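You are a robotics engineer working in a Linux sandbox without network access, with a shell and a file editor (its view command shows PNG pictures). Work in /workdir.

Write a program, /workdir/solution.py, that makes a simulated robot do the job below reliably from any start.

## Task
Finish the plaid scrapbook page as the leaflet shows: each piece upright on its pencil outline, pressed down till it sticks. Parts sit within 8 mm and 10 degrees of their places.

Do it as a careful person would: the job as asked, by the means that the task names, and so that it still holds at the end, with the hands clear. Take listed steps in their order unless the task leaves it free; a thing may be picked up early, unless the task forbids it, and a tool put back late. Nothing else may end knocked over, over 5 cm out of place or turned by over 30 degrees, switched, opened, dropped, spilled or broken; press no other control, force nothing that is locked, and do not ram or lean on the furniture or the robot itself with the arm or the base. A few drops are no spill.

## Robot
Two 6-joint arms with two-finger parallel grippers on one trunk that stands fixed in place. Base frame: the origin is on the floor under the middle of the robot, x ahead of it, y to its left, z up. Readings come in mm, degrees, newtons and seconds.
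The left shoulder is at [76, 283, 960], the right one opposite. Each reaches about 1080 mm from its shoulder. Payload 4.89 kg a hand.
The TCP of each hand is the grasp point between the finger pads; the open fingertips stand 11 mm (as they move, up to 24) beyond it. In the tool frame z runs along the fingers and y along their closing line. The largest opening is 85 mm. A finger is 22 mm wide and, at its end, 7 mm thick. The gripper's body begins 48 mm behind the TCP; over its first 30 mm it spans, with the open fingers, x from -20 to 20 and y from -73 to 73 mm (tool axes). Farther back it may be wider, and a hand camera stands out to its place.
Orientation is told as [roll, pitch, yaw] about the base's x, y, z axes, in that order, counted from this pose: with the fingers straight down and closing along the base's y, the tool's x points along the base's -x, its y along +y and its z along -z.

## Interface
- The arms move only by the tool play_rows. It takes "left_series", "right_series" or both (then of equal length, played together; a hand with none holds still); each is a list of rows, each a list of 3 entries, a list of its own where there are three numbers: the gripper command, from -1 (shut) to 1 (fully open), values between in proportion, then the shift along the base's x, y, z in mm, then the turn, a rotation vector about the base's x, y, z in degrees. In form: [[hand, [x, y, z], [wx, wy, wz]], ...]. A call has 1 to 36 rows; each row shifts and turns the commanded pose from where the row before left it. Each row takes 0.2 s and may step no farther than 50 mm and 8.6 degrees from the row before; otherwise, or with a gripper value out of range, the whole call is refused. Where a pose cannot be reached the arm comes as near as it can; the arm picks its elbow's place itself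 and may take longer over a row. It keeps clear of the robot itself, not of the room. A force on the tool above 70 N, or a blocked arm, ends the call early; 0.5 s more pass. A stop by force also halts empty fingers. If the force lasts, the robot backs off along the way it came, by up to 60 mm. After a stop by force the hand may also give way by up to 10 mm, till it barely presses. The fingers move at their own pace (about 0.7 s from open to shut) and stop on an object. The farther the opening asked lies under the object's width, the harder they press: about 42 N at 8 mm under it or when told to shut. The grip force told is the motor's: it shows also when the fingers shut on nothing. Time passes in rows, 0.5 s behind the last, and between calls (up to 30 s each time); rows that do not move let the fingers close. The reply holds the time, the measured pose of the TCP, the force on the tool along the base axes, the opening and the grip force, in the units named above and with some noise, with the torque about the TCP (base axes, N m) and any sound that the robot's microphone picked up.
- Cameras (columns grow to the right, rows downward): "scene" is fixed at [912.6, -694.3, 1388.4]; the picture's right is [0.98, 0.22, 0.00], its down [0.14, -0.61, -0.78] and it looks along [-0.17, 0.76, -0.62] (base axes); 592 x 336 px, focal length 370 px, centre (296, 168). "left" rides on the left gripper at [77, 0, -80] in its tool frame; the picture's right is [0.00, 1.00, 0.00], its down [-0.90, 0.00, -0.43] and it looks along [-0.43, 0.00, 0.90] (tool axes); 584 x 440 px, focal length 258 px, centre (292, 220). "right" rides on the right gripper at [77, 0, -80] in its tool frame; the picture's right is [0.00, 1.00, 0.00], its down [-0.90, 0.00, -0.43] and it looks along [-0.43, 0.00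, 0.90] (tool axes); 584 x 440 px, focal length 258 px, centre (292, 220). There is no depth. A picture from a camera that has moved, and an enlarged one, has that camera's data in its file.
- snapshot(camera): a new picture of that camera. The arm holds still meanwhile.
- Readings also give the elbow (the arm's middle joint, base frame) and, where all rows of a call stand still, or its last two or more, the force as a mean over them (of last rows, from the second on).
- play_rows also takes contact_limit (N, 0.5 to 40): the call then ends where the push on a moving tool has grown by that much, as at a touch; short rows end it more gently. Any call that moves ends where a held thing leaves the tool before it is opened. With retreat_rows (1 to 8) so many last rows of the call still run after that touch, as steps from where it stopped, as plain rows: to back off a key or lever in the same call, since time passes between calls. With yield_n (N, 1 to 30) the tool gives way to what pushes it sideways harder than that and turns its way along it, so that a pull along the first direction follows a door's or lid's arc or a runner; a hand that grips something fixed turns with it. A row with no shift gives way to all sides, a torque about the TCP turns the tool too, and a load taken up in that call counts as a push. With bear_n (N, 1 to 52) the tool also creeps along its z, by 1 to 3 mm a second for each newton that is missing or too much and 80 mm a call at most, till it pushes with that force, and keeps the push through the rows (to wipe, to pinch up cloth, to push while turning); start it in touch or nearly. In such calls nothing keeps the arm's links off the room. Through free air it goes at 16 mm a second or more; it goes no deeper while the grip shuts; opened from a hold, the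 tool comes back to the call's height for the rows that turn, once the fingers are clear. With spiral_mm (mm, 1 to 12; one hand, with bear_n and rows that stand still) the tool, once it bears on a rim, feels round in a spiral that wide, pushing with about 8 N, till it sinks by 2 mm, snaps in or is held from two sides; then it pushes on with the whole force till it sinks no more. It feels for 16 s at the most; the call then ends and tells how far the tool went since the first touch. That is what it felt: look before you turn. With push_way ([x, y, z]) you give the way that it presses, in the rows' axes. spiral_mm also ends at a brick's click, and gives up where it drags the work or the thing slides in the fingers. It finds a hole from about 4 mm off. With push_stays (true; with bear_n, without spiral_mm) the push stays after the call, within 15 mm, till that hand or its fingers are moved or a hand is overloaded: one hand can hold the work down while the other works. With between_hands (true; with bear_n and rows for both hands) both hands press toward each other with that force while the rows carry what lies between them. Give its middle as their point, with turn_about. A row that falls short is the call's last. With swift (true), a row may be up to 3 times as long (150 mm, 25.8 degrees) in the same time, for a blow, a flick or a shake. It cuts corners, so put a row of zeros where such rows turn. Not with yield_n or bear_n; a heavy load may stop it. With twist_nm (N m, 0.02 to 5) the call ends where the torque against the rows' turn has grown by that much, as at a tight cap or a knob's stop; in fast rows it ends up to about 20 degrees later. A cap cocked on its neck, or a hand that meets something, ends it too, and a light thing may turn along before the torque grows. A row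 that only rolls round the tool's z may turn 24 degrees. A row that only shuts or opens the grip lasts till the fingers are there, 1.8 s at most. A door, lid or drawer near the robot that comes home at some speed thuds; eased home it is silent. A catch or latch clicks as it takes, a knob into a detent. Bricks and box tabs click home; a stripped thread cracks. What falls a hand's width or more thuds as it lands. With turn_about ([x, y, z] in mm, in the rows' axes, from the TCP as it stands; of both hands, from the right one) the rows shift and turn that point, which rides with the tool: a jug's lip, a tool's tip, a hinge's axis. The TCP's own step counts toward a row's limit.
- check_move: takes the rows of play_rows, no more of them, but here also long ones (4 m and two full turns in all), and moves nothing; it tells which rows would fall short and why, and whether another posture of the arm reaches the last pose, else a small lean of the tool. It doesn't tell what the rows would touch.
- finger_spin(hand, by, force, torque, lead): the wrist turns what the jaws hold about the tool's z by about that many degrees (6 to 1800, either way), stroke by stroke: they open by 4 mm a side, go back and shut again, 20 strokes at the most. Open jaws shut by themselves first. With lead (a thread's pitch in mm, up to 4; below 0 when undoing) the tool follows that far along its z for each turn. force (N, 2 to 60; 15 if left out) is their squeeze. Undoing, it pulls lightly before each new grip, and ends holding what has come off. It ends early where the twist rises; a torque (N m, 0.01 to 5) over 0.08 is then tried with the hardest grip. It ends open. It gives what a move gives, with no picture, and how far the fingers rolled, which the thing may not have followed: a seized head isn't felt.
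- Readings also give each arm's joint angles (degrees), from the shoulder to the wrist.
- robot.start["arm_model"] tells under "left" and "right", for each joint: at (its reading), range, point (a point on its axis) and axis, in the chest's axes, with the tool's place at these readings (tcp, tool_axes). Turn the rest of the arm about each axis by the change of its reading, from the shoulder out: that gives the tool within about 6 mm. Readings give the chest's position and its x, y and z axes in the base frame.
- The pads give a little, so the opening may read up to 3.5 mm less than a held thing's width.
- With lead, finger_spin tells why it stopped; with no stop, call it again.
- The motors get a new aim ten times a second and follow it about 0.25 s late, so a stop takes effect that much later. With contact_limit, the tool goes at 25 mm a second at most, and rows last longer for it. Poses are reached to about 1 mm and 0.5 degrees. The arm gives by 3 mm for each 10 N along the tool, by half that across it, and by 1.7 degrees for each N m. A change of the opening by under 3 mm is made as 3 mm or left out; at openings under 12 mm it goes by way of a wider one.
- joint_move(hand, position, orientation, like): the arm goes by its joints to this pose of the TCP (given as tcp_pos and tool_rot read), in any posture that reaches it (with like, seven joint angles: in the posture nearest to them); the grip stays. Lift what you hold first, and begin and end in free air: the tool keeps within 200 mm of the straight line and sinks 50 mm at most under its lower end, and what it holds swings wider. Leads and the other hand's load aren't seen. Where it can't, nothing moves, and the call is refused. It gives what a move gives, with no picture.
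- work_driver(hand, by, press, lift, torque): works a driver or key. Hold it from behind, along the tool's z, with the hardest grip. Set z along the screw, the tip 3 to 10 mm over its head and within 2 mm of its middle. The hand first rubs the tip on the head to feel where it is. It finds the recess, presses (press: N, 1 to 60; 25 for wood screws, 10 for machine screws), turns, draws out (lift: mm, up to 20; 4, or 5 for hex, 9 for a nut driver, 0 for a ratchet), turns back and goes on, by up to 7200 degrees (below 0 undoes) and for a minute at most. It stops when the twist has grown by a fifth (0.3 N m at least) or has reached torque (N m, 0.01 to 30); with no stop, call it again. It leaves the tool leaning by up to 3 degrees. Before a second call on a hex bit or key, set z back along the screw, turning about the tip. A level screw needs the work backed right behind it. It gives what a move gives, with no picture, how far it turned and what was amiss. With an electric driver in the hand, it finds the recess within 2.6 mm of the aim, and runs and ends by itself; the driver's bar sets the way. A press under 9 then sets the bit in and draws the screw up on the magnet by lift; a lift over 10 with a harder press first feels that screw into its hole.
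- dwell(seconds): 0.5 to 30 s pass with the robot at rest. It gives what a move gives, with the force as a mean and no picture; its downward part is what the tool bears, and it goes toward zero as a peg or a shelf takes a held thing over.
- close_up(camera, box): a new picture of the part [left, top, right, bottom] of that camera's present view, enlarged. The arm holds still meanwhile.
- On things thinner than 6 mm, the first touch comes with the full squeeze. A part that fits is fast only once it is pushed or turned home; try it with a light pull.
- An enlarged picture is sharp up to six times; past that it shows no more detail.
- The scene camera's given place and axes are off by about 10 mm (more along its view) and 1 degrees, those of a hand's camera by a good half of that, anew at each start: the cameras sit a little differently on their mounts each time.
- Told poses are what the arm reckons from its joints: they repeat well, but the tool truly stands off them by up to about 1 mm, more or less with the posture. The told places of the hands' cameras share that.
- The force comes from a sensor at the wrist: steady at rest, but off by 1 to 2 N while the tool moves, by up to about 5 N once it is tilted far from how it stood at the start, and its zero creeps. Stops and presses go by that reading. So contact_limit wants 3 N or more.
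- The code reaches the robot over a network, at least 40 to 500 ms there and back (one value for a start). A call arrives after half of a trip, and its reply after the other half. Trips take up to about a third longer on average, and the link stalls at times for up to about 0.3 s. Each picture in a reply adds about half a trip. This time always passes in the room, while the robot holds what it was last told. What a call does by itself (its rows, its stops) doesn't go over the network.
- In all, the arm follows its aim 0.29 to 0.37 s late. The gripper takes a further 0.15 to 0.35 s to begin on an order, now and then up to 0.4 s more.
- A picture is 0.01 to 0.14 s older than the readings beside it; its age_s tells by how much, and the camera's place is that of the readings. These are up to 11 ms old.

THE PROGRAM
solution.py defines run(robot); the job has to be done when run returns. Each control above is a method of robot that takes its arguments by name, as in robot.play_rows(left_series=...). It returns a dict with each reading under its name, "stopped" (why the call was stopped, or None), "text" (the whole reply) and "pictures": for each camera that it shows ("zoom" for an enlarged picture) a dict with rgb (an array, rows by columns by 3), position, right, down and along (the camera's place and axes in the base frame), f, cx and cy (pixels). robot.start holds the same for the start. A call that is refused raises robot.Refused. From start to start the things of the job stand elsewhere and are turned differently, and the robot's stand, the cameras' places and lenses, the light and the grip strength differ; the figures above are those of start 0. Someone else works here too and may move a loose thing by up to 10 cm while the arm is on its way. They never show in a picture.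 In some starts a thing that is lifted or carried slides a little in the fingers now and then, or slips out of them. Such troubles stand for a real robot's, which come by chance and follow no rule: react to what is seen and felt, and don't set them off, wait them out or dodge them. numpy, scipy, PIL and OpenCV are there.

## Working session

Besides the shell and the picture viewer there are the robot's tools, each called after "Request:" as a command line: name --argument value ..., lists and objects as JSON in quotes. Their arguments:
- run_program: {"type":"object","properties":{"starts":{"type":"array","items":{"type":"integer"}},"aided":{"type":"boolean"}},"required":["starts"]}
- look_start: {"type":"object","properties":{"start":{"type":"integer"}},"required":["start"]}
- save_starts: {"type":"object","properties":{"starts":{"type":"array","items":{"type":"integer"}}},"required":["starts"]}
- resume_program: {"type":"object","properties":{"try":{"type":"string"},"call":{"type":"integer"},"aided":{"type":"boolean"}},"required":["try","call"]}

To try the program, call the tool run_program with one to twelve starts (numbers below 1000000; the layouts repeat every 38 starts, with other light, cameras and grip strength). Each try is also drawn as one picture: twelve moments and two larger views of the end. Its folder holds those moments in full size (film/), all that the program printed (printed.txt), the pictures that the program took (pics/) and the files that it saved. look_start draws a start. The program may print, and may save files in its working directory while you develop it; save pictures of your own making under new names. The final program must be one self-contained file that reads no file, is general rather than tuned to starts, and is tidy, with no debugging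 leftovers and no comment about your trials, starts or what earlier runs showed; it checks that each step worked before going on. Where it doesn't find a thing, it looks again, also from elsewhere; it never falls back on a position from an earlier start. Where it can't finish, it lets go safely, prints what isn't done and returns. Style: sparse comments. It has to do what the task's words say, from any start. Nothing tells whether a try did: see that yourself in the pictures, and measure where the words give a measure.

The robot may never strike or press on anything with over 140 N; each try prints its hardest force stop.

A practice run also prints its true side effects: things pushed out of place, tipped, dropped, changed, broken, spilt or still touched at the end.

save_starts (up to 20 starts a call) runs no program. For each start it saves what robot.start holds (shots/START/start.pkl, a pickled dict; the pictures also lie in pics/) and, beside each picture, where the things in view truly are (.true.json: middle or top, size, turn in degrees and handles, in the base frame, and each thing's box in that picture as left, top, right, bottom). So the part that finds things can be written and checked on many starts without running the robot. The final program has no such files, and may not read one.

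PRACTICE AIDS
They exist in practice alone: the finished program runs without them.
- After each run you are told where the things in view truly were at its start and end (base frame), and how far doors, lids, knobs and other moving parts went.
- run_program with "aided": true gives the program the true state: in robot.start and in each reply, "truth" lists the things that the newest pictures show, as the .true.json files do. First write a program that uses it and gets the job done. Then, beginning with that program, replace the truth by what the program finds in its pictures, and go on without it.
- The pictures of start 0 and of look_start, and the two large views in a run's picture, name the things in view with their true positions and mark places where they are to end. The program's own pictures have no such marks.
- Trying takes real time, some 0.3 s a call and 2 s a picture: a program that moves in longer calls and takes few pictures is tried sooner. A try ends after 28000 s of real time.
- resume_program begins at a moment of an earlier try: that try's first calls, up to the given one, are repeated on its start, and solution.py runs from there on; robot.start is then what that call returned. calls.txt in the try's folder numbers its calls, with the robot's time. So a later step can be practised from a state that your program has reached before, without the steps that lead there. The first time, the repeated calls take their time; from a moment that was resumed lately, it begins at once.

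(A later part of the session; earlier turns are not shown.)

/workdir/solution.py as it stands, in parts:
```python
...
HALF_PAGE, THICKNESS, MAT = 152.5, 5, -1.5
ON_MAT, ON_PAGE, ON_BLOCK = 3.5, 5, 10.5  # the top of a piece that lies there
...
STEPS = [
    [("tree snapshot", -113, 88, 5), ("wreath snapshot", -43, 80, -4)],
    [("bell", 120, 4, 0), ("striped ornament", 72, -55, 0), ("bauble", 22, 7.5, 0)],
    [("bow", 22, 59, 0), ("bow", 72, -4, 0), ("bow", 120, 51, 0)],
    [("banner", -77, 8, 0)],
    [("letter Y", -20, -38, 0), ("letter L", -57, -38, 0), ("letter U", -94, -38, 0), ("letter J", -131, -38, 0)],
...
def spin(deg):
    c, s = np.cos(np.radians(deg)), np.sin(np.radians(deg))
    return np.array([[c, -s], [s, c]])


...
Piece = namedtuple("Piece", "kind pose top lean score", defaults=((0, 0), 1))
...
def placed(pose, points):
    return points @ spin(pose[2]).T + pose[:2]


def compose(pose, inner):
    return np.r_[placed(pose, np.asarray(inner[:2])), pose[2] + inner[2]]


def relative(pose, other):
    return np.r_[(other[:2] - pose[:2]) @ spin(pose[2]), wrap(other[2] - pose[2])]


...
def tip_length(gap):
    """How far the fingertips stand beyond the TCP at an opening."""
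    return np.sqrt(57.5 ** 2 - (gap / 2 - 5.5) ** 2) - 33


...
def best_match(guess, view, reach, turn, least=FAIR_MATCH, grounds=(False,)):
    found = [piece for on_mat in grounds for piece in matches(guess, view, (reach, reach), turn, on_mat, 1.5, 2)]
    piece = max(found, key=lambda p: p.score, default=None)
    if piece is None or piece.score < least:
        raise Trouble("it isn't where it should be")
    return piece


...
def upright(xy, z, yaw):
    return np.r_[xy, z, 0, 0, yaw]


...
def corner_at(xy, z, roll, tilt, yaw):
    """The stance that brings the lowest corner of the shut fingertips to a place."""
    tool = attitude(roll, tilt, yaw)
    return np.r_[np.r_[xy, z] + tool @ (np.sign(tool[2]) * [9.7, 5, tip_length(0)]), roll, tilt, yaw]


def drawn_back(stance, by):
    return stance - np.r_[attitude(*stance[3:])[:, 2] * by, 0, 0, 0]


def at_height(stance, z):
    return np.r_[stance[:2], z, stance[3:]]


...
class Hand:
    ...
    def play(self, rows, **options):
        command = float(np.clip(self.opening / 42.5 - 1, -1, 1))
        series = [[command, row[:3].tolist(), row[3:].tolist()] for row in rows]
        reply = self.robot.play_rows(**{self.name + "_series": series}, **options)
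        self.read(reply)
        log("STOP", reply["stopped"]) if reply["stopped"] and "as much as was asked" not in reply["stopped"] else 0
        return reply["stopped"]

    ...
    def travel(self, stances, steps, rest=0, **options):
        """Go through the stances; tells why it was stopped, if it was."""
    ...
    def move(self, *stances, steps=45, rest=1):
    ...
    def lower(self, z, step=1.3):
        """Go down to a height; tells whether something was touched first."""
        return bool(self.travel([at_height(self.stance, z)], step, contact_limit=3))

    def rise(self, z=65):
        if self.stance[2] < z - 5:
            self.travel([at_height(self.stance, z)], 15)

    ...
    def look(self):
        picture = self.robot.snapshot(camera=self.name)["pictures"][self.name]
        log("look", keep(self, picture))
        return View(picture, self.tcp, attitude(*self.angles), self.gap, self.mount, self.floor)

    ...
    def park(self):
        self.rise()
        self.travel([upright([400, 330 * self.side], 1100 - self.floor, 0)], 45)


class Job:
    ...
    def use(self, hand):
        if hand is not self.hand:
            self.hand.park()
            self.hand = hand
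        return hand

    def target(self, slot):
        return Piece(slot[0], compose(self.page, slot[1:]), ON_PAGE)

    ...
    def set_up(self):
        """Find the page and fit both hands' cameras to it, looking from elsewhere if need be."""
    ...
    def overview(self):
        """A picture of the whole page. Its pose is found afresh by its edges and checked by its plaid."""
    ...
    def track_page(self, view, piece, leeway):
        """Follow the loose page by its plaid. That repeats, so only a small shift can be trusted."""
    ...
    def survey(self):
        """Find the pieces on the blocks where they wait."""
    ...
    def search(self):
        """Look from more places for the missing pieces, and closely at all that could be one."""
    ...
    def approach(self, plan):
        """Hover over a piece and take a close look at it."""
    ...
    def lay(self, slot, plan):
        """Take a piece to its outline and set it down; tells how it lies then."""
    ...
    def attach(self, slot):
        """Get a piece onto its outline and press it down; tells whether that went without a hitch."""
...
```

Request:
run_program --starts '[700,701,702,703,704,705,706,707,708,709]'

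```text
start 700: the program ran to its end; ended at 1096 s after 562 calls; force stops 0; side effects: none; picture: runs/073_start700/film.png
truly, at the start (base frame, mm): chipboard bauble middle [601.0, 184.0, 755.0], turned -45.0 degrees; striped ornament middle [527.0, 109.0, 755.0], turned -45.0 degrees; chipboard bell middle [453.0, 35.0, 755.0], turned -45.0 degrees; chipboard bow middle [647.0, 131.0, 755.0], turned -45.0 degrees; chipboard bow middle [576.0, 60.0, 755.0], turned -45.0 degrees; chipboard bow middle [505.0, -11.0, 755.0], turned -45.0 degrees; matted snapshot middle [509.0, 233.0, 755.0], turned -45.0 degrees; matted snapshot middle [407.0, 131.0, 755.0], turned -45.0 degrees; title banner middle [1008.0, -216.0, 755.0], turned -45.0 degrees; letter j tile middle [969.0, -304.0, 755.0], turned -45.0 degrees; letter u tile middle [877.0, -212.0, 755.0], turned -45.0 degrees; letter l tile middle [1015.0, -350.0, 755.0], turned -45.0 degrees; letter y tile middle [923.0, -258.0, 755.0], turned -45.0 degrees; date tag middle [824.0, -308.0, 755.0], turned -45.0 degrees; snowflake disc middle [891.0, -375.0, 755.0], turned -45.0 degrees; snowflake disc middle [939.0, -423.0, 755.0], turned -45.0 degrees
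truly, at the end (base frame, mm): chipboard bauble middle [754.0, -96.0, 750.0], turned -44.0 degrees; striped ornament middle [746.0, -174.0, 750.0], turned -44.0 degrees; chipboard bell middle [822.0, -166.0, 750.0], turned -45.0 degrees; chipboard bow middle [790.0, -59.0, 750.0], turned -43.0 degrees; chipboard bow middle [781.0, -138.0, 750.0], turned -43.0 degrees; chipboard bow middle [854.0, -133.0, 751.0], turned -44.0 degrees; matted snapshot middle [713.0, 57.0, 750.0], turned -39.0 degrees; matted snapshot middle [757.0, 2.0, 750.0], turned -48.0 degrees; title banner middle [684.0, -28.0, 750.0], turned -44.0 degrees; letter j tile middle [612.0, -21.0, 750.0], turned -44.0 degrees; letter u tile middle [638.0, -47.0, 750.0], turned -44.0 degrees; letter l tile middle [666.0, -71.0, 750.0], turned -44.0 degrees; letter y tile middle [690.0, -99.0, 750.0], turned -43.0 degrees; date tag middle [596.0, -101.0, 750.0], turned -41.0 degrees; snowflake disc middle [661.0, -176.0, 750.0], turned -45.0 degrees; snowflake disc middle [736.0, -250.0, 750.0], turned -44.0 degrees
tree snapshot: it slipped out of the fingers
bell: it slipped out of the fingers
bauble: it slipped out of the fingers
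bow: it slipped out of the fingers
bow: it slipped out of the fingers
letter Y: it slipped out of the fingers
disc: it slipped out of the fingers
AUDIT ['banner:LOOSE page 0.9 slid [ 3.7 -0.1 -0.5]', 'letter L:LOOSE page 1.8 slid [-0.1  1.8  0.5]']
All pieces are pressed down on their outlines.

start 701: the program ran to its end; ended at 1550 s after 795 calls; force stops 0; side effects: none; picture: runs/073_start701/film.png
truly, at the start (base frame, mm): chipboard bauble middle [601.0, 325.0, 755.0], turned -45.0 degrees; striped ornament middle [527.0, 251.0, 755.0], turned -45.0 degrees; chipboard bell middle [453.0, 177.0, 755.0], turned -45.0 degrees; chipboard bow middle [647.0, 272.0, 755.0], turned -45.0 degrees; chipboard bow middle [576.0, 201.0, 755.0], turned -45.0 degrees; chipboard bow middle [505.0, 131.0, 755.0], turned -45.0 degrees; matted snapshot middle [509.0, 375.0, 755.0], turned -45.0 degrees; matted snapshot middle [407.0, 272.0, 755.0], turned -45.0 degrees; title banner middle [1008.0, -74.0, 755.0], turned -45.0 degrees; letter j tile middle [969.0, -163.0, 755.0], turned -45.0 degrees; letter u tile middle [877.0, -71.0, 755.0], turned -45.0 degrees; letter l tile middle [1015.0, -209.0, 755.0], turned -45.0 degrees; letter y tile middle [923.0, -117.0, 755.0], turned -45.0 degrees; date tag middle [824.0, -166.0, 755.0], turned -45.0 degrees; snowflake disc middle [891.0, -233.0, 755.0], turned -45.0 degrees; snowflake disc middle [939.0, -281.0, 755.0], turned -45.0 degrees
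truly, at the end (base frame, mm): chipboard bauble middle [759.0, 44.0, 750.0], turned -45.0 degrees; striped ornament middle [752.0, -36.0, 750.0], turned -43.0 degrees; chipboard bell middle [827.0, -27.0, 750.0], turned -45.0 degrees; chipboard bow middle [795.0, 80.0, 750.0], turned -46.0 degrees; chipboard bow middle [860.0, 7.0, 750.0], turned -44.0 degrees; chipboard bow middle [786.0, 0.0, 750.0], turned -43.0 degrees; matted snapshot middle [718.0, 195.0, 750.0], turned -39.0 degrees; matted snapshot middle [762.0, 141.0, 750.0], turned -48.0 degrees; title banner middle [689.0, 112.0, 750.0], turned -43.0 degrees; letter j tile middle [617.0, 116.0, 750.0], turned -44.0 degrees; letter u tile middle [644.0, 91.0, 750.0], turned -44.0 degrees; letter l tile middle [671.0, 65.0, 750.0], turned -44.0 degrees; letter y tile middle [697.0, 40.0, 750.0], turned -44.0 degrees; date tag middle [601.0, 37.0, 750.0], turned -41.0 degrees; snowflake disc middle [668.0, -37.0, 750.0], turned -44.0 degrees; snowflake disc middle [744.0, -111.0, 750.0], turned -44.0 degrees
tree snapshot: it slipped out of the fingers
bell: it slipped out of the fingers
bauble: it slipped out of the fingers
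bow: it slipped out of the fingers
bow: it slipped out of the fingers
bow: it slipped out of the fingers
bow: it slipped out of the fingers
letter J: it slipped out of the fingers
letter Y: it slipped out of the fingers
letter Y: it slipped out of the fingers
letter Y: it slipped out of the fingers
letter Y: it slipped out of the fingers
letter U: it slipped out of the fingers
letter U: it slipped out of the fingers
tag: it slipped out of the fingers
AUDIT all stuck
All pieces are pressed down on their outlines.

start 702: the program ran to its end; ended at 1326 s after 576 calls; force stops 0; side effects: none; picture: runs/073_start702/film.png
truly, at the start (base frame, mm): chipboard bauble middle [601.0, 325.0, 755.0], turned -45.0 degrees; striped ornament middle [527.0, 251.0, 755.0], turned -45.0 degrees; chipboard bell middle [453.0, 177.0, 755.0], turned -45.0 degrees; chipboard bow middle [647.0, 272.0, 755.0], turned -45.0 degrees; chipboard bow middle [576.0, 201.0, 755.0], turned -45.0 degrees; chipboard bow middle [505.0, 131.0, 755.0], turned -45.0 degrees; matted snapshot middle [509.0, 375.0, 755.0], turned -45.0 degrees; matted snapshot middle [407.0, 272.0, 755.0], turned -45.0 degrees; title banner middle [1008.0, -74.0, 755.0], turned -45.0 degrees; letter j tile middle [969.0, -163.0, 755.0], turned -45.0 degrees; letter u tile middle [877.0, -71.0, 755.0], turned -45.0 degrees; letter l tile middle [1015.0, -209.0, 755.0], turned -45.0 degrees; letter y tile middle [923.0, -117.0, 755.0], turned -45.0 degrees; date tag middle [824.0, -166.0, 755.0], turned -45.0 degrees; snowflake disc middle [891.0, -233.0, 755.0], turned -45.0 degrees; snowflake disc middle [939.0, -281.0, 755.0], turned -45.0 degrees
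truly, at the end (base frame, mm): chipboard bauble middle [764.0, 37.0, 750.0], turned -43.0 degrees; striped ornament middle [757.0, -43.0, 750.0], turned -43.0 degrees; chipboard bell middle [833.0, -33.0, 750.0], turned -44.0 degrees; chipboard bow middle [798.0, 75.0, 750.0], turned -42.0 degrees; chipboard bow middle [793.0, -4.0, 750.0], turned -43.0 degrees; chipboard bow middle [865.0, 1.0, 750.0], turned -44.0 degrees; matted snapshot middle [720.0, 187.0, 750.0], turned -38.0 degrees; matted snapshot middle [766.0, 133.0, 750.0], turned -47.0 degrees; title banner middle [692.0, 104.0, 750.0], turned -43.0 degrees; letter j tile middle [621.0, 109.0, 750.0], turned -43.0 degrees; letter u tile middle [649.0, 83.0, 750.0], turned -44.0 degrees; letter l tile middle [675.0, 57.0, 750.0], turned -43.0 degrees; letter y tile middle [704.0, 35.0, 750.0], turned -43.0 degrees; date tag middle [606.0, 29.0, 750.0], turned -40.0 degrees; snowflake disc middle [673.0, -45.0, 750.0], turned -44.0 degrees; snowflake disc middle [751.0, -117.0, 750.0], turned -43.0 degrees
tree snapshot: it slipped out of the fingers
bell: it slipped out of the fingers
bow: it slipped out of the fingers
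letter L: it slipped out of the fingers
letter Y: it slipped out of the fingers
letter U: it slipped out of the fingers
tag: it slipped out of the fingers
AUDIT ['bow:LOOSE page 2.1 slid [ 1.5  0.  -1.8]', 'letter Y:LOOSE page 0.3 slid [ 0.2  3.3 -0.3]']
All pieces are pressed down on their outlines.

start 703: the program ran to its end; ended at 1769 s after 806 calls; force stops 0; side effects: none; picture: runs/073_start703/film.png
truly, at the start (base frame, mm): chipboard bauble middle [601.0, 184.0, 755.0], turned -45.0 degrees; striped ornament middle [527.0, 109.0, 755.0], turned -45.0 degrees; chipboard bell middle [453.0, 35.0, 755.0], turned -45.0 degrees; chipboard bow middle [647.0, 131.0, 755.0], turned -45.0 degrees; chipboard bow middle [576.0, 60.0, 755.0], turned -45.0 degrees; chipboard bow middle [505.0, -11.0, 755.0], turned -45.0 degrees; matted snapshot middle [509.0, 233.0, 755.0], turned -45.0 degrees; matted snapshot middle [407.0, 131.0, 755.0], turned -45.0 degrees; title banner middle [1008.0, -216.0, 755.0], turned -45.0 degrees; letter j tile middle [969.0, -304.0, 755.0], turned -45.0 degrees; letter u tile middle [877.0, -212.0, 755.0], turned -45.0 degrees; letter l tile middle [1015.0, -350.0, 755.0], turned -45.0 degrees; letter y tile middle [923.0, -258.0, 755.0], turned -45.0 degrees; date tag middle [824.0, -308.0, 755.0], turned -45.0 degrees; snowflake disc middle [891.0, -375.0, 755.0], turned -45.0 degrees; snowflake disc middle [939.0, -423.0, 755.0], turned -45.0 degrees
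truly, at the end (base frame, mm): chipboard bauble middle [759.0, -102.0, 751.0], turned -45.0 degrees; striped ornament middle [750.0, -182.0, 751.0], turned -44.0 degrees; chipboard bell middle [826.0, -173.0, 750.0], turned -44.0 degrees; chipboard bow middle [786.0, -146.0, 750.0], turned -44.0 degrees; chipboard bow middle [859.0, -140.0, 750.0], turned -45.0 degrees; chipboard bow middle [794.0, -65.0, 750.0], turned -44.0 degrees; matted snapshot middle [718.0, 50.0, 750.0], turned -39.0 degrees; matted snapshot middle [763.0, -5.0, 750.0], turned -49.0 degrees; title banner middle [689.0, -33.0, 750.0], turned -44.0 degrees; letter j tile middle [618.0, -27.0, 750.0], turned -45.0 degrees; letter u tile middle [644.0, -54.0, 750.0], turned -44.0 degrees; letter l tile middle [671.0, -79.0, 750.0], turned -45.0 degrees; letter y tile middle [696.0, -106.0, 750.0], turned -45.0 degrees; date tag middle [602.0, -106.0, 750.0], turned -41.0 degrees; snowflake disc middle [666.0, -182.0, 750.0], turned -44.0 degrees; snowflake disc middle [741.0, -257.0, 751.0], turned -44.0 degrees
striped ornament: it slipped out of the fingers
bauble: it slipped out of the fingers
bauble: it slipped out of the fingers
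bauble: the fingers missed it
bow: it slipped out of the fingers
bow: it slipped out of the fingers
bow: it slipped out of the fingers
banner: it slipped out of the fingers
letter J: it slipped out of the fingers
letter Y: it slipped out of the fingers
letter Y: it slipped out of the fingers
letter Y: it slipped out of the fingers
letter U: it slipped out of the fingers
disc: it slipped out of the fingers
disc: it slipped out of the fingers
disc: it slipped out of the fingers
AUDIT all stuck
All pieces are pressed down on their outlines.

start 704: the program ran to its end; ended at 1297 s after 652 calls; force stops 0; side effects: none; picture: runs/073_start704/film.png
truly, at the start (base frame, mm): chipboard bauble middle [601.0, 325.0, 755.0], turned -45.0 degrees; striped ornament middle [527.0, 251.0, 755.0], turned -45.0 degrees; chipboard bell middle [453.0, 177.0, 755.0], turned -45.0 degrees; chipboard bow middle [647.0, 272.0, 755.0], turned -45.0 degrees; chipboard bow middle [576.0, 201.0, 755.0], turned -45.0 degrees; chipboard bow middle [505.0, 131.0, 755.0], turned -45.0 degrees; matted snapshot middle [509.0, 375.0, 755.0], turned -45.0 degrees; matted snapshot middle [407.0, 272.0, 755.0], turned -45.0 degrees; title banner middle [1008.0, -74.0, 755.0], turned -45.0 degrees; letter j tile middle [969.0, -163.0, 755.0], turned -45.0 degrees; letter u tile middle [877.0, -71.0, 755.0], turned -45.0 degrees; letter l tile middle [1015.0, -209.0, 755.0], turned -45.0 degrees; letter y tile middle [923.0, -117.0, 755.0], turned -45.0 degrees; date tag middle [824.0, -166.0, 755.0], turned -45.0 degrees; snowflake disc middle [891.0, -233.0, 755.0], turned -45.0 degrees; snowflake disc middle [939.0, -281.0, 755.0], turned -45.0 degrees
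truly, at the end (base frame, mm): chipboard bauble middle [757.0, 40.0, 750.0], turned -44.0 degrees; striped ornament middle [750.0, -40.0, 751.0], turned -44.0 degrees; chipboard bell middle [825.0, -30.0, 750.0], turned -44.0 degrees; chipboard bow middle [792.0, 76.0, 750.0], turned -43.0 degrees; chipboard bow middle [785.0, -3.0, 750.0], turned -42.0 degrees; chipboard bow middle [857.0, 3.0, 750.0], turned -44.0 degrees; matted snapshot middle [714.0, 191.0, 750.0], turned -39.0 degrees; matted snapshot middle [759.0, 136.0, 750.0], turned -47.0 degrees; title banner middle [686.0, 108.0, 750.0], turned -44.0 degrees; letter j tile middle [615.0, 111.0, 750.0], turned -44.0 degrees; letter u tile middle [641.0, 87.0, 750.0], turned -44.0 degrees; letter l tile middle [667.0, 60.0, 750.0], turned -44.0 degrees; letter y tile middle [694.0, 36.0, 750.0], turned -43.0 degrees; date tag middle [597.0, 35.0, 750.0], turned -40.0 degrees; snowflake disc middle [664.0, -42.0, 750.0], turned -44.0 degrees; snowflake disc middle [741.0, -115.0, 750.0], turned -44.0 degrees
tree snapshot: it slipped out of the fingers
tree snapshot: it slipped out of the fingers
wreath snapshot: it slipped out of the fingers
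bow: it slipped out of the fingers
bow: it slipped out of the fingers
letter Y: it slipped out of the fingers
letter Y: it isn't where it should be
tag: it slipped out of the fingers
disc: it slipped out of the fingers
disc: it slipped out of the fingers
AUDIT ['letter J:LOOSE page 1.3 slid [ 2.3 -0.2 -0.4]']
All pieces are pressed down on their outlines.

start 705: the program ran to its end; ended at 1392 s after 586 calls; force stops 0; side effects: none; picture: runs/073_start705/film.png
truly, at the start (base frame, mm): chipboard bauble middle [566.0, 290.0, 755.0], turned -45.0 degrees; striped ornament middle [492.0, 216.0, 755.0], turned -45.0 degrees; chipboard bell middle [417.0, 141.0, 755.0], turned -45.0 degrees; chipboard bow middle [611.0, 237.0, 755.0], turned -45.0 degrees; chipboard bow middle [541.0, 166.0, 755.0], turned -45.0 degrees; chipboard bow middle [470.0, 95.0, 755.0], turned -45.0 degrees; matted snapshot middle [474.0, 339.0, 755.0], turned -45.0 degrees; matted snapshot middle [371.0, 237.0, 755.0], turned -45.0 degrees; title banner middle [972.0, -110.0, 755.0], turned -45.0 degrees; letter j tile middle [933.0, -198.0, 755.0], turned -45.0 degrees; letter u tile middle [841.0, -106.0, 755.0], turned -45.0 degrees; letter l tile middle [979.0, -244.0, 755.0], turned -45.0 degrees; letter y tile middle [887.0, -152.0, 755.0], turned -45.0 degrees; date tag middle [788.0, -202.0, 755.0], turned -45.0 degrees; snowflake disc middle [856.0, -269.0, 755.0], turned -45.0 degrees; snowflake disc middle [904.0, -317.0, 755.0], turned -45.0 degrees
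truly, at the end (base frame, mm): chipboard bauble middle [725.0, 2.0, 750.0], turned -44.0 degrees; striped ornament middle [718.0, -77.0, 750.0], turned -44.0 degrees; chipboard bell middle [793.0, -69.0, 750.0], turned -45.0 degrees; chipboard bow middle [760.0, 38.0, 750.0], turned -43.0 degrees; chipboard bow middle [753.0, -40.0, 750.0], turned -44.0 degrees; chipboard bow middle [825.0, -35.0, 750.0], turned -45.0 degrees; matted snapshot middle [683.0, 152.0, 750.0], turned -39.0 degrees; matted snapshot middle [729.0, 98.0, 750.0], turned -48.0 degrees; title banner middle [654.0, 70.0, 750.0], turned -44.0 degrees; letter j tile middle [582.0, 74.0, 750.0], turned -44.0 degrees; letter u tile middle [609.0, 49.0, 750.0], turned -45.0 degrees; letter l tile middle [637.0, 24.0, 750.0], turned -44.0 degrees; letter y tile middle [663.0, -1.0, 750.0], turned -43.0 degrees; date tag middle [568.0, -4.0, 750.0], turned -41.0 degrees; snowflake disc middle [632.0, -79.0, 750.0], turned -44.0 degrees; snowflake disc middle [708.0, -153.0, 751.0], turned -44.0 degrees
tree snapshot: it slipped out of the fingers
bauble: it slipped out of the fingers
bauble: the fingers missed it
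bow: it slipped out of the fingers
banner: it slipped out of the fingers
letter L: it slipped out of the fingers
letter J: it slipped out of the fingers
disc: it slipped out of the fingers
AUDIT all stuck
All pieces are pressed down on their outlines.

start 706: the program ran to its end; ended at 1459 s after 682 calls; force stops 0; side effects: none; picture: runs/073_start706/film.png
truly, at the start (base frame, mm): chipboard bauble middle [601.0, 254.0, 755.0], turned -45.0 degrees; striped ornament middle [527.0, 180.0, 755.0], turned -45.0 degrees; chipboard bell middle [453.0, 106.0, 755.0], turned -45.0 degrees; chipboard bow middle [647.0, 201.0, 755.0], turned -45.0 degrees; chipboard bow middle [576.0, 131.0, 755.0], turned -45.0 degrees; chipboard bow middle [505.0, 60.0, 755.0], turned -45.0 degrees; matted snapshot middle [509.0, 304.0, 755.0], turned -45.0 degrees; matted snapshot middle [407.0, 202.0, 755.0], turned -45.0 degrees; title banner middle [1008.0, -145.0, 755.0], turned -45.0 degrees; letter j tile middle [969.0, -233.0, 755.0], turned -45.0 degrees; letter u tile middle [877.0, -141.0, 755.0], turned -45.0 degrees; letter l tile middle [1015.0, -279.0, 755.0], turned -45.0 degrees; letter y tile middle [923.0, -187.0, 755.0], turned -45.0 degrees; date tag middle [824.0, -237.0, 755.0], turned -45.0 degrees; snowflake disc middle [891.0, -304.0, 755.0], turned -45.0 degrees; snowflake disc middle [939.0, -352.0, 755.0], turned -45.0 degrees
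truly, at the end (base frame, mm): chipboard bauble middle [754.0, -37.0, 750.0], turned -45.0 degrees; striped ornament middle [745.0, -115.0, 750.0], turned -45.0 degrees; chipboard bell middle [821.0, -108.0, 750.0], turned -45.0 degrees; chipboard bow middle [781.0, -78.0, 750.0], turned -44.0 degrees; chipboard bow middle [855.0, -74.0, 750.0], turned -45.0 degrees; chipboard bow middle [790.0, 1.0, 750.0], turned -45.0 degrees; matted snapshot middle [716.0, 116.0, 750.0], turned -40.0 degrees; matted snapshot middle [759.0, 60.0, 750.0], turned -49.0 degrees; title banner middle [685.0, 33.0, 750.0], turned -45.0 degrees; letter j tile middle [613.0, 39.0, 750.0], turned -45.0 degrees; letter u tile middle [639.0, 14.0, 750.0], turned -44.0 degrees; letter l tile middle [666.0, -13.0, 750.0], turned -45.0 degrees; letter y tile middle [693.0, -39.0, 751.0], turned -45.0 degrees; date tag middle [596.0, -38.0, 751.0], turned -42.0 degrees; snowflake disc middle [660.0, -116.0, 750.0], turned -45.0 degrees; snowflake disc middle [736.0, -190.0, 751.0], turned -45.0 degrees
tree snapshot: it slipped out of the fingers
wreath snapshot: it slipped out of the fingers
bell: it slipped out of the fingers
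bell: it slipped out of the fingers
striped ornament: it slipped out of the fingers
striped ornament: the fingers missed it
bauble: it slipped out of the fingers
letter L: it slipped out of the fingers
letter J: it slipped out of the fingers
letter U: it slipped out of the fingers
tag: it slipped out of the fingers
disc: it slipped out of the fingers
AUDIT ['banner:LOOSE page 2.6 slid [ 1.1 -0.1  0. ]']
All pieces are pressed down on their outlines.

start 707: the program ran to its end; ended at 1428 s after 689 calls; force stops 0; side effects: none; picture: runs/073_start707/film.png
truly, at the start (base frame, mm): chipboard bauble middle [601.0, 184.0, 755.0], turned -45.0 degrees; striped ornament middle [527.0, 109.0, 755.0], turned -45.0 degrees; chipboard bell middle [453.0, 35.0, 755.0], turned -45.0 degrees; chipboard bow middle [647.0, 131.0, 755.0], turned -45.0 degrees; chipboard bow middle [576.0, 60.0, 755.0], turned -45.0 degrees; chipboard bow middle [505.0, -11.0, 755.0], turned -45.0 degrees; matted snapshot middle [509.0, 233.0, 755.0], turned -45.0 degrees; matted snapshot middle [407.0, 131.0, 755.0], turned -45.0 degrees; title banner middle [1008.0, -216.0, 755.0], turned -45.0 degrees; letter j tile middle [969.0, -304.0, 755.0], turned -45.0 degrees; letter u tile middle [877.0, -212.0, 755.0], turned -45.0 degrees; letter l tile middle [1015.0, -350.0, 755.0], turned -45.0 degrees; letter y tile middle [923.0, -258.0, 755.0], turned -45.0 degrees; date tag middle [824.0, -308.0, 755.0], turned -45.0 degrees; snowflake disc middle [891.0, -375.0, 755.0], turned -45.0 degrees; snowflake disc middle [939.0, -423.0, 755.0], turned -45.0 degrees
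truly, at the end (base frame, mm): chipboard bauble middle [759.0, -96.0, 750.0], turned -46.0 degrees; striped ornament middle [750.0, -175.0, 751.0], turned -45.0 degrees; chipboard bell middle [825.0, -167.0, 750.0], turned -45.0 degrees; chipboard bow middle [793.0, -58.0, 750.0], turned -43.0 degrees; chipboard bow middle [785.0, -139.0, 750.0], turned -45.0 degrees; chipboard bow middle [858.0, -133.0, 750.0], turned -44.0 degrees; matted snapshot middle [718.0, 56.0, 750.0], turned -39.0 degrees; matted snapshot middle [763.0, 1.0, 750.0], turned -49.0 degrees; title banner middle [688.0, -27.0, 750.0], turned -45.0 degrees; letter j tile middle [618.0, -19.0, 750.0], turned -45.0 degrees; letter u tile middle [643.0, -46.0, 750.0], turned -44.0 degrees; letter l tile middle [670.0, -72.0, 750.0], turned -45.0 degrees; letter y tile middle [697.0, -99.0, 751.0], turned -45.0 degrees; date tag middle [601.0, -99.0, 750.0], turned -41.0 degrees; snowflake disc middle [665.0, -175.0, 750.0], turned -45.0 degrees; snowflake disc middle [740.0, -250.0, 750.0], turned -45.0 degrees
tree snapshot: it slipped out of the fingers
wreath snapshot: it slipped out of the fingers
bell: it slipped out of the fingers
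striped ornament: it slipped out of the fingers
bauble: it slipped out of the fingers
bow: it slipped out of the fingers
bow: it slipped out of the fingers
banner: it slipped out of the fingers
letter J: it slipped out of the fingers
letter Y: it slipped out of the fingers
letter Y: the fingers missed it
disc: it slipped out of the fingers
AUDIT ['bow:LOOSE page 4.0 slid [-0.9 -0.   1.3]']
All pieces are pressed down on their outlines.

start 708: the program ran to its end; ended at 1464 s after 672 calls; force stops 0; side effects: none; picture: runs/073_start708/film.png
truly, at the start (base frame, mm): chipboard bauble middle [601.0, 113.0, 755.0], turned -45.0 degrees; striped ornament middle [527.0, 39.0, 755.0], turned -45.0 degrees; chipboard bell middle [453.0, -35.0, 755.0], turned -45.0 degrees; chipboard bow middle [647.0, 60.0, 755.0], turned -45.0 degrees; chipboard bow middle [576.0, -11.0, 755.0], turned -45.0 degrees; chipboard bow middle [505.0, -81.0, 755.0], turned -45.0 degrees; matted snapshot middle [509.0, 163.0, 755.0], turned -45.0 degrees; matted snapshot middle [407.0, 60.0, 755.0], turned -45.0 degrees; title banner middle [1008.0, -286.0, 755.0], turned -45.0 degrees; letter j tile middle [969.0, -375.0, 755.0], turned -45.0 degrees; letter u tile middle [877.0, -283.0, 755.0], turned -45.0 degrees; letter l tile middle [1015.0, -421.0, 755.0], turned -45.0 degrees; letter y tile middle [923.0, -329.0, 755.0], turned -45.0 degrees; date tag middle [824.0, -378.0, 755.0], turned -45.0 degrees; snowflake disc middle [891.0, -445.0, 755.0], turned -45.0 degrees; snowflake disc middle [939.0, -494.0, 755.0], turned -45.0 degrees
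truly, at the end (base frame, mm): chipboard bauble middle [770.0, -169.0, 750.0], turned -45.0 degrees; striped ornament middle [760.0, -248.0, 750.0], turned -45.0 degrees; chipboard bell middle [835.0, -241.0, 750.0], turned -45.0 degrees; chipboard bow middle [870.0, -207.0, 750.0], turned -45.0 degrees; chipboard bow middle [807.0, -133.0, 750.0], turned -44.0 degrees; chipboard bow middle [798.0, -211.0, 750.0], turned -45.0 degrees; matted snapshot middle [733.0, -17.0, 750.0], turned -40.0 degrees; matted snapshot middle [776.0, -73.0, 750.0], turned -49.0 degrees; title banner middle [701.0, -99.0, 750.0], turned -45.0 degrees; letter j tile middle [630.0, -93.0, 750.0], turned -45.0 degrees; letter u tile middle [656.0, -119.0, 750.0], turned -45.0 degrees; letter l tile middle [682.0, -145.0, 750.0], turned -45.0 degrees; letter y tile middle [707.0, -172.0, 750.0], turned -45.0 degrees; date tag middle [614.0, -171.0, 750.0], turned -42.0 degrees; snowflake disc middle [677.0, -247.0, 750.0], turned -45.0 degrees; snowflake disc middle [751.0, -321.0, 750.0], turned -45.0 degrees
striped ornament: it slipped out of the fingers
bauble: it slipped out of the fingers
bow: it slipped out of the fingers
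bow: it slipped out of the fingers
banner: it slipped out of the fingers
banner: it slipped out of the fingers
bow: the left hand didn't get where it was sent
bow: it wasn't found where a hand can take it
bow: the fingers missed it
bow: the fingers missed it
AUDIT ['bow:untouched page 0.2 slid [-0.1  0.1  0.1]', 'letter J:untouched page 0.1 slid [ 0.   0.1 -0.4]']
All pieces are pressed down on their outlines.

start 709: the program ran to its end; ended at 1255 s after 595 calls; force stops 0; side effects: none; picture: runs/073_start709/film.png
truly, at the start (base frame, mm): chipboard bauble middle [566.0, 290.0, 755.0], turned -45.0 degrees; striped ornament middle [492.0, 216.0, 755.0], turned -45.0 degrees; chipboard bell middle [417.0, 141.0, 755.0], turned -45.0 degrees; chipboard bow middle [611.0, 237.0, 755.0], turned -45.0 degrees; chipboard bow middle [541.0, 166.0, 755.0], turned -45.0 degrees; chipboard bow middle [470.0, 95.0, 755.0], turned -45.0 degrees; matted snapshot middle [474.0, 339.0, 755.0], turned -45.0 degrees; matted snapshot middle [371.0, 237.0, 755.0], turned -45.0 degrees; title banner middle [972.0, -110.0, 755.0], turned -45.0 degrees; letter j tile middle [933.0, -198.0, 755.0], turned -45.0 degrees; letter u tile middle [841.0, -106.0, 755.0], turned -45.0 degrees; letter l tile middle [979.0, -244.0, 755.0], turned -45.0 degrees; letter y tile middle [887.0, -152.0, 755.0], turned -45.0 degrees; date tag middle [788.0, -202.0, 755.0], turned -45.0 degrees; snowflake disc middle [856.0, -269.0, 755.0], turned -45.0 degrees; snowflake disc middle [904.0, -317.0, 755.0], turned -45.0 degrees
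truly, at the end (base frame, mm): chipboard bauble middle [723.0, 3.0, 750.0], turned -45.0 degrees; striped ornament middle [714.0, -77.0, 751.0], turned -45.0 degrees; chipboard bell middle [789.0, -69.0, 750.0], turned -45.0 degrees; chipboard bow middle [759.0, 41.0, 750.0], turned -42.0 degrees; chipboard bow middle [750.0, -40.0, 750.0], turned -44.0 degrees; chipboard bow middle [823.0, -34.0, 750.0], turned -45.0 degrees; matted snapshot middle [683.0, 156.0, 750.0], turned -40.0 degrees; matted snapshot middle [726.0, 100.0, 750.0], turned -49.0 degrees; title banner middle [652.0, 73.0, 750.0], turned -45.0 degrees; letter j tile middle [582.0, 77.0, 750.0], turned -45.0 degrees; letter u tile middle [608.0, 51.0, 750.0], turned -45.0 degrees; letter l tile middle [634.0, 26.0, 750.0], turned -45.0 degrees; letter y tile middle [660.0, 0.0, 750.0], turned -44.0 degrees; date tag middle [565.0, -3.0, 750.0], turned -42.0 degrees; snowflake disc middle [629.0, -77.0, 751.0], turned -44.0 degrees; snowflake disc middle [704.0, -152.0, 750.0], turned -45.0 degrees
wreath snapshot: it slipped out of the fingers
bell: it slipped out of the fingers
bell: it slipped out of the fingers
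bow: it slipped out of the fingers
bow: it slipped out of the fingers
letter L: it slipped out of the fingers
letter Y: it slipped out of the fingers
tag: it slipped out of the fingers
disc: it slipped out of the fingers
AUDIT all stuck
All pieces are pressed down on their outlines.
```

```bash
cd /workdir; cat > dev/e26.py <<'EOF'


def run(robot):
    np.set_printoptions(suppress=True, precision=1, linewidth=220)
    job = Job(robot)
    job.set_up()
    job.survey()
    slot = STEPS[5][2]
    job.attach(slot)
    hand, other = job.use(job.right), job.left
    yaw = job.page[2] + 90
    where = np.array(slot[1:], float)

    def see():
        nonlocal where
        hand.opening = 0
        hand.rise(60)
        hand.move(upright(compose(job.page, where)[:2], 120, yaw), rest=2)
        view = hand.look()
        piece = best_match(Piece(slot[0], compose(job.page, where), ON_PAGE), view, 14, 30)
        old = job.page.copy()
        job.track_page(view, piece, 8)
        new = relative(job.page, piece.pose)
        out = f"page {relative(old, job.page)} slid {new - where}"
        where = new
        return out

    def nudge(side):
        pose = np.r_[compose(job.page, where)[:2], job.page[2]]
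        start = upright(placed(pose, np.array([side * 24, 0])), tip_length(0) + 2, yaw)
        hand.move(at_height(start, 60), at_height(start, 36), start, steps=(40, 15, 5), rest=3)
        hand.play(np.zeros((4, 6)))
        zero = hand.force
        along = -side * spin(job.page[2])[:, 0]
        forces = []
        for _ in range(18):
            hand.play([np.r_[along * .3, 0, 0, 0, 0], *np.zeros((4, 6))])
            forces.append(-(hand.force - zero)[:2] @ along)
        hand.travel([start], 3)
        return np.array(forces)

    def press(force, rows):
        stance = corner_at(compose(job.page, where)[:2], ON_PAGE + 2, -9, -7, yaw)
        hand.move(at_height(stance, 60), stance, steps=(30, 9), rest=2)
        hand.play(np.zeros((rows, 6)), bear_n=force, yield_n=1, push_way=[0, 0, -1])
        felt = hand.force[2]
        hand.travel([drawn_back(hand.stance, 70)], 14)
        return felt

    other.opening = 0
    above = upright(placed(job.page, np.array([-135, -115])), 90, yaw)
    other.move(above, at_height(above, tip_length(0) + 2), steps=(45, 10))
    other.play(np.zeros((6, 6)), bear_n=30, push_stays=True)
    see()
    side = 1
    for force, rows in [(25, 6), (50, 6), (12, 6), (25, 30), (5, 6), (25, 6), (50, 30), (2, 6), (8, 6), (25, 6)]:
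        felt = press(force, rows)
        see()
        forces = nudge(side)
        print(force, rows, round(felt, 1), "peak", forces.max().round(1), forces, see())
        side = -side
    other.rise(100)
EOF
cat dev/sol_v9.py dev/e26.py > solution.py
```

```text
(no output)
```

Request:
run_program --starts '[602,700]'

```text
start 602: the program ran to its end; ended at 712 s after 355 calls; force stops 0; side effects: none; picture: runs/074_start602/film.png
truly, at the start (base frame, mm): chipboard bauble middle [601.0, 184.0, 755.0], turned -45.0 degrees; striped ornament middle [527.0, 109.0, 755.0], turned -45.0 degrees; chipboard bell middle [453.0, 35.0, 755.0], turned -45.0 degrees; chipboard bow middle [647.0, 131.0, 755.0], turned -45.0 degrees; chipboard bow middle [576.0, 60.0, 755.0], turned -45.0 degrees; chipboard bow middle [505.0, -11.0, 755.0], turned -45.0 degrees; matted snapshot middle [509.0, 233.0, 755.0], turned -45.0 degrees; matted snapshot middle [407.0, 131.0, 755.0], turned -45.0 degrees; title banner middle [1008.0, -216.0, 755.0], turned -45.0 degrees; letter j tile middle [969.0, -304.0, 755.0], turned -45.0 degrees; letter u tile middle [877.0, -212.0, 755.0], turned -45.0 degrees; letter l tile middle [1015.0, -350.0, 755.0], turned -45.0 degrees; letter y tile middle [923.0, -258.0, 755.0], turned -45.0 degrees; date tag middle [824.0, -308.0, 755.0], turned -45.0 degrees; snowflake disc middle [891.0, -375.0, 755.0], turned -45.0 degrees; snowflake disc middle [939.0, -423.0, 755.0], turned -45.0 degrees
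truly, at the end (base frame, mm): chipboard bauble middle [601.0, 183.0, 755.0], turned -45.0 degrees; striped ornament middle [527.0, 109.0, 755.0], turned -45.0 degrees; chipboard bell middle [453.0, 35.0, 755.0], turned -45.0 degrees; chipboard bow middle [647.0, 131.0, 755.0], turned -45.0 degrees; chipboard bow middle [576.0, 60.0, 755.0], turned -45.0 degrees; chipboard bow middle [506.0, -11.0, 755.0], turned -45.0 degrees; matted snapshot middle [509.0, 233.0, 755.0], turned -45.0 degrees; matted snapshot middle [407.0, 131.0, 755.0], turned -45.0 degrees; title banner middle [1008.0, -216.0, 755.0], turned -45.0 degrees; letter j tile middle [969.0, -304.0, 755.0], turned -45.0 degrees; letter u tile middle [877.0, -212.0, 755.0], turned -45.0 degrees; letter l tile middle [1015.0, -350.0, 755.0], turned -45.0 degrees; letter y tile middle [923.0, -258.0, 755.0], turned -45.0 degrees; date tag middle [824.0, -308.0, 755.0], turned -45.0 degrees; snowflake disc middle [713.0, -238.0, 750.0], turned -40.0 degrees; snowflake disc middle [939.0, -423.0, 755.0], turned -45.0 degrees
25 6 23.5 peak 0.7 [-0.1 -0.1  0.7  0.4 -0.1 -0.  -0.1 -0.  -0.1 -0.   0.2  0.1  0.1  0.1  0.1  0.1  0.1  0.1] page [ 0.5  0.  -0.1] slid [-4.1  0.5  1.5]
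50 6 46.2 peak 0.8 [-0.1  0.1  0.1  0.1  0.   0.1  0.3 -0.1 -0.1  0.4  0.4  0.3  0.3  0.3  0.5  0.6  0.6  0.8] page [ 0.  -0.2  0. ] slid [ 3.7 -0.1  0.7]
12 6 11.2 peak 0.4 [-0.1 -0.1 -0.  -0.1  0.1 -0.1  0.1  0.1  0.   0.4 -0.1  0.1  0.1  0.3  0.1  0.1  0.1  0.1] page [-0.3 -0.   0.1] slid [-4.1  0.1  1.6]
25 30 25.1 peak 6.3 [-0.1  0.  -0.4 -0.1 -0.3  0.1 -0.1  2.5  2.3  2.1  3.   2.8  2.8  4.5  4.2  4.   3.7  6.3] page [ 1.   0.2 -0.1] slid [-0.1  0.1 -0.1]
5 6 3.9 peak 1.0 [-0.2  0.   0.1  1.   0.9  0.7  0.9  0.2  0.2  0.3  0.2  0.2  0.3  0.1  0.1 -0.   0.1  0.3] page [-0.6 -0.   0. ] slid [-4.1  0.2  1. ]
25 6 23.9 peak 4.7 [-0.1  0.1  0.2  0.   2.1  1.7  1.6  1.3  3.   2.8  2.3  3.3  3.1  3.   4.7  4.5  0.4  0.3] page [ 0.4 -0.2 -0. ] slid [ 2.7 -0.2  0.6]
50 30 50.9 peak 3.3 [ 0.1 -0.1 -0.   2.   1.9  2.   2.   3.3  0.4  0.6  0.5  0.5  0.6  0.5  0.6  0.7  0.6  0.7] page [ 0.3 -0.1  0. ] slid [-4.6  0.2 -0.7]
2 6 0.7 peak 0.1 [ 0.   0.   0.   0.1  0.1 -0.   0.  -0.1 -0.1 -0.1  0.1 -0.1 -0.2 -0.3  0.   0.  -0.2 -0.2] page [0.  0.2 0. ] slid [ 3.5 -0.1 -0. ]
8 6 8.0 peak 2.5 [0.  0.1 2.4 2.5 2.  2.3 1.9 0.2 0.4 0.2 0.4 0.1 0.3 0.4 0.4 0.6 0.6 0.1] page [0.1 0.2 0. ] slid [-4.   0.3 -0.2]
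25 6 23.6 peak 6.0 [-0.1  0.1  0.1 -0.1  0.1  0.1  2.   1.6  1.6  1.4  3.   2.8  3.   2.9  4.5  4.2  6.   5.9] page [ 0.6 -0.2 -0.1] slid [-0.1  0.   0.1]

start 700: the program ran to its end; ended at 649 s after 355 calls; force stops 0; side effects: none; picture: runs/074_start700/film.png
truly, at the start (base frame, mm): chipboard bauble middle [601.0, 184.0, 755.0], turned -45.0 degrees; striped ornament middle [527.0, 109.0, 755.0], turned -45.0 degrees; chipboard bell middle [453.0, 35.0, 755.0], turned -45.0 degrees; chipboard bow middle [647.0, 131.0, 755.0], turned -45.0 degrees; chipboard bow middle [576.0, 60.0, 755.0], turned -45.0 degrees; chipboard bow middle [505.0, -11.0, 755.0], turned -45.0 degrees; matted snapshot middle [509.0, 233.0, 755.0], turned -45.0 degrees; matted snapshot middle [407.0, 131.0, 755.0], turned -45.0 degrees; title banner middle [1008.0, -216.0, 755.0], turned -45.0 degrees; letter j tile middle [969.0, -304.0, 755.0], turned -45.0 degrees; letter u tile middle [877.0, -212.0, 755.0], turned -45.0 degrees; letter l tile middle [1015.0, -350.0, 755.0], turned -45.0 degrees; letter y tile middle [923.0, -258.0, 755.0], turned -45.0 degrees; date tag middle [824.0, -308.0, 755.0], turned -45.0 degrees; snowflake disc middle [891.0, -375.0, 755.0], turned -45.0 degrees; snowflake disc middle [939.0, -423.0, 755.0], turned -45.0 degrees
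truly, at the end (base frame, mm): chipboard bauble middle [601.0, 183.0, 755.0], turned -45.0 degrees; striped ornament middle [527.0, 109.0, 755.0], turned -45.0 degrees; chipboard bell middle [453.0, 35.0, 755.0], turned -45.0 degrees; chipboard bow middle [647.0, 131.0, 755.0], turned -45.0 degrees; chipboard bow middle [576.0, 60.0, 755.0], turned -45.0 degrees; chipboard bow middle [506.0, -11.0, 755.0], turned -45.0 degrees; matted snapshot middle [509.0, 233.0, 755.0], turned -45.0 degrees; matted snapshot middle [407.0, 131.0, 755.0], turned -45.0 degrees; title banner middle [1008.0, -216.0, 755.0], turned -45.0 degrees; letter j tile middle [969.0, -304.0, 755.0], turned -45.0 degrees; letter u tile middle [877.0, -212.0, 755.0], turned -45.0 degrees; letter l tile middle [1015.0, -350.0, 755.0], turned -45.0 degrees; letter y tile middle [923.0, -258.0, 755.0], turned -45.0 degrees; date tag middle [824.0, -308.0, 755.0], turned -45.0 degrees; snowflake disc middle [712.0, -233.0, 750.0], turned -40.0 degrees; snowflake disc middle [939.0, -423.0, 755.0], turned -45.0 degrees
25 6 25.0 peak 0.1 [ 0.   0.1 -0.4 -0.5 -0.1 -0.1 -0.1 -0.1 -0.2 -0.1 -0.3 -0.1 -0.   0.1 -0.1 -0.4 -0.3 -0.1] page [ 0.5  0.1 -0. ] slid [-5.4  0.4  2.3]
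50 6 45.9 peak 3.0 [-0.1  0.  -0.4 -0.1 -0.1 -0.1 -0.2 -0.6 -0.6  1.5  1.3  1.1  0.9  2.8  2.4  2.4  2.8  3. ] page [ 0.7  0.2 -0. ] slid [ 0.1  0.  -0.1]
12 6 10.7 peak 2.5 [-0.   0.1  1.3  1.1  2.5  2.3  2.3 -0.3 -0.4 -0.4 -0.4 -0.4 -0.4 -0.4 -0.3 -0.4 -0.4 -0.6] page [-0.6 -0.   0.1] slid [-5. -0.  1.]
25 30 25.0 peak 4.1 [ 0.   0.5  0.5  0.5  0.4  1.1  1.1  1.7  1.5  2.9  3.1  3.   3.7  3.6  4.1  3.8 -0.  -0. ] page [0.3 0.2 0. ] slid [ 3.  -0.2  1.1]
5 6 5.0 peak 1.8 [-0.1 -0.1  1.7  1.8  1.6 -0.6 -0.4 -0.5 -0.7 -0.9 -0.6 -0.8 -0.6 -1.3 -0.9 -1.  -1.1 -0.6] page [-0.3  0.2 -0. ] slid [-5.4  0.4  0.5]
25 6 24.2 peak 4.1 [ 0.1  0.  -0.1  0.1  0.3 -0.1 -0.2 -0.2 -0.2  1.7  1.6  1.2  2.4  2.2  2.3  2.7  2.8  4.1] page [ 0.5 -0.   0. ] slid [ 0.1 -0.1 -0.2]
50 30 48.8 peak 4.7 [-0.4 -0.8 -0.6  0.8  0.6  0.6  1.8  1.4  2.6  2.3  2.3  4.1  4.1  3.7  4.6  4.5  4.7  4.7] page [-0.8 -0.3  0. ] slid [-2.1  0.3 -0. ]
2 6 3.0 peak 3.8 [0.1 0.3 0.1 0.2 0.1 0.  0.4 0.4 0.4 0.1 2.9 2.8 2.9 3.5 3.5 3.5 3.8 3.7] page [ 0.9  0.1 -0.1] slid [-0.1  0.  -0.1]
8 6 7.8 peak 5.4 [-0.1 -0.1  1.5  1.4  1.3  3.3  3.   2.9  2.7  3.5  3.3  4.9  4.7  4.7  5.4  5.   5.  -0.8] page [-0.7  0.1  0.1] slid [-4.4 -0.1 -0.1]
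25 6 23.2 peak 3.0 [0.4 0.4 0.4 0.1 0.4 0.4 0.3 0.2 0.1 0.4 0.4 2.6 2.2 2.2 3.  2.9 2.8 3. ] page [0.7 0.1 0. ] slid [ 0.  -0.2  0. ]
```

```bash
cd /workdir; cp dev/sol_v9.py solution.py; grep -nE "TROUBLE|INJECTED|measured|MISS|STOP|^# (bow|banner) " runs/073_start708/log.txt | cut -c1-190 | tail -32
```

```text
138:# measured bow 0.95 [506.  -81.3 -45.1] 9.77 [ 0.2 -1.2]
143:# measured bow 0.95 [647.4  60.1 -45.3] 10.08 [-0.3 -1. ]
158:# measured bow 0.96 [553.7 -60.4 -42.7] 2.89 [ 0. -1.]
160:# bow right (0, 0, 90, 21.0, 180, 0, 4.0, 0) 37.0 seen 0.95 [-180.4  -51.4    2.2] [ 0.   0.  -0.3]
162:# INJECTED 4 18
163:# TROUBLE bow it slipped out of the fingers
171:# measured bow 0.95 [505.9 -81.2 -45.1] 9.92 [ 0.5 -1.2]
176:# measured bow 0.95 [577.8 -70.7 -42.6] 4.23 [-3.  -3.2]
181:# measured bow 0.95 [647.5  60.2 -45.2] 9.87 [-0.6 -0.6]
183:# bow left (0, 0, 90, 21.0, 180, 0, 4.0, 0) 37.0 seen 0.93 [-156.7  -41.3    2.7] [-0.7 -0.   0.2]
204:# bow right (0, 3, 0, 38.0, 0, 0, 4.0, 0) 54.0 seen 0.95 [-201.5 -100.    -0.2] [-0.8  0.7 -0.1]
218:# bow right (0, 3, 0, 38.0, 0, 0, 4.0, 0) 54.0 seen 0.95 [-200.4   99.1   -0.1] [-1.4  0.5 -0.2]
232:# banner right (0, 0, 90, 26.0, 0, 25, 4.0, 0) 42.0 seen 0.88 [298.4 110.7   0.1] [-1.   1.4  0. ]
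234:# INJECTED 11 24
235:# TROUBLE banner it slipped out of the fingers
243:# measured banner 0.88 [ 845.6 -142.8  -45.8] 5.07 [-1.8  1.4]
245:# banner right (-25, 0, 90, 26.0, 180, 0, 4.0, 0) 42.0 seen 0.88 [83.2 96.6 -0.8] [-0.5 -0.8 -0.2]
247:# INJECTED 10 16
248:# TROUBLE banner it slipped out of the fingers
256:# measured banner 0.82 [ 707.6 -123.6  -45.2] 8.27 [-4.9  0.6]
258:# banner left (0, 0, 90, 26.0, 180, 0, 4.0, 0) 30.68 seen 0.75 [-27.1  12.9  -0.1] [ 0.1 -0.1 -0.1]
293:# MISS [-33.9  27.   89.2  -0.1   0.1   0. ] (0.1739861897509627, -75.26858568081859) (-34.666669220597555, -75.61361600453267) [-0.3  1.2 -0.6]
294:# MISS [-29.7  18.2   6.8  -0.1   0.1   0. ] (0.12772436076215854, -75.59882773266503) (-34.666669220597555, -75.61361600453267) [ 0.9  0.6 -1.1]
295:# TROUBLE bow it wasn't found where a hand can take it
303:# measured bow 0.94 [ 837.1 -200.4  -45.3] 7.19 [-0.  -0.3]
305:# bow right (0, 3, 0, 38.0, 0, 0, 4.0, 0) 54.0 seen 0.95 [117.3  49.3  -0.5] [-0.1 -0.  -0.3]
307:# TROUBLE bow the fingers missed it
315:# measured bow 0.95 [ 841.4 -204.6  -46.8] 7.18 [-0.  0.]
317:# bow right (0, 3, 0, 38.0, 180, 0, 4.0, 0) 54.0 seen 0.95 [119.5  50.7  -1.1] [ 0.3 -0.1 -0.1]
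319:# TROUBLE bow the fingers missed it
327:# measured bow 0.95 [ 842.7 -205.7  -47.1] 6.85 [ 0.6 -0.6]
329:# bow right (0, 3, 0, 38.0, 0, 0, 4.0, 0) 54.0 seen 0.95 [119.3  51.2  -1.1] [-0.1  0.1 -0.1]
```

```bash
cd /workdir; cat > dev/knock.py <<'EOF'


def positions(job):
    view = job.overview()
    out = {}
    for slot in job.stuck:
        try:
            out[slot] = relative(job.page, best_match(job.target(slot), view, 14, 25).pose)
        except Trouble:
            out[slot] = np.full(3, 999.)
    return out


def knock(job, board):
    hand = job.use(job.right)
    before, page = positions(job), job.page.copy()
    side = 1 if relative(board, job.page)[0] > 0 else -1
    lane = 60 if side > 0 else 50
    edge = side * HALF_PAGE + relative(board, job.page)[0]
    hand.opening = 0
    start = upright(placed(board, np.array([edge + side * 48, lane])), 80, board[2] + 90)
    hand.move(start, at_height(start, tip_length(0) + 3), steps=(45, 12))
    hand.lower(tip_length(0) - 5, 1)
    hand.play([np.r_[0, 0, .6, 0, 0, 0], np.zeros(6)])
    tips = hand.tips
    along = -side * spin(board[2])[:, 0]
    hand.play([np.r_[along * 62, 0, 0, 0, 0], np.zeros(6), np.zeros(6)], swift=True)
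    hand.travel([hand.stance - np.r_[along * 6, -2, 0, 0, 0], at_height(hand.stance - np.r_[along * 6, 0, 0, 0, 0], 90)], (4, 20))
    job.page = page + np.r_[along * 19, 0]
    after = positions(job)
    slid = {slot: after[slot] - before[slot] for slot in before}
    loose = [f"{slot[0]} {d.round(1)}" for slot, d in slid.items() if np.hypot(*d[:2]) > 1]
    rest = max(np.hypot(*d[:2]) for d in slid.values() if np.hypot(*d[:2]) <= 1)
    return f"tips {tips:.1f} page {relative(page, job.page).round(1)} loose {loose} rest<={rest:.1f}"
EOF
cat > dev/e27.py <<'EOF'


def run(robot):
    np.set_printoptions(suppress=True, precision=1, linewidth=220)
    job = Job(robot)
    job.set_up()
    job.survey()
    board = job.page.copy()
    controls = [STEPS[4][1], STEPS[2][0], STEPS[5][0]]
    for slot in [STEPS[0][0], STEPS[1][1], STEPS[5][1]]:
        job.attach(slot)
    for slot in controls:
        plan = job.approach(job.plan(slot, []))
        piece = job.lay(slot, plan._replace(tight=True))
        job.loose = [other for other in job.loose if other is not piece]
        job.stuck.append(slot)
    for _ in range(2):
        print(knock(job, board))
    job.hand.park()
EOF
cat dev/sol_v9.py dev/knock.py dev/e27.py > solution.py; python3 - <<'EOF'
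import glob,re,numpy as np
v=[float(re.search(r'\] page ([\d.]+)',l)[1]) for f in glob.glob('/workdir/runs/072_*/out.txt') for l in open(f)]
print('page drag per press',np.percentile(v,[10,50,90,99,100]))
EOF
```

```text
page drag per press [0.1 0.2 0.4 0.7 3.3]
```

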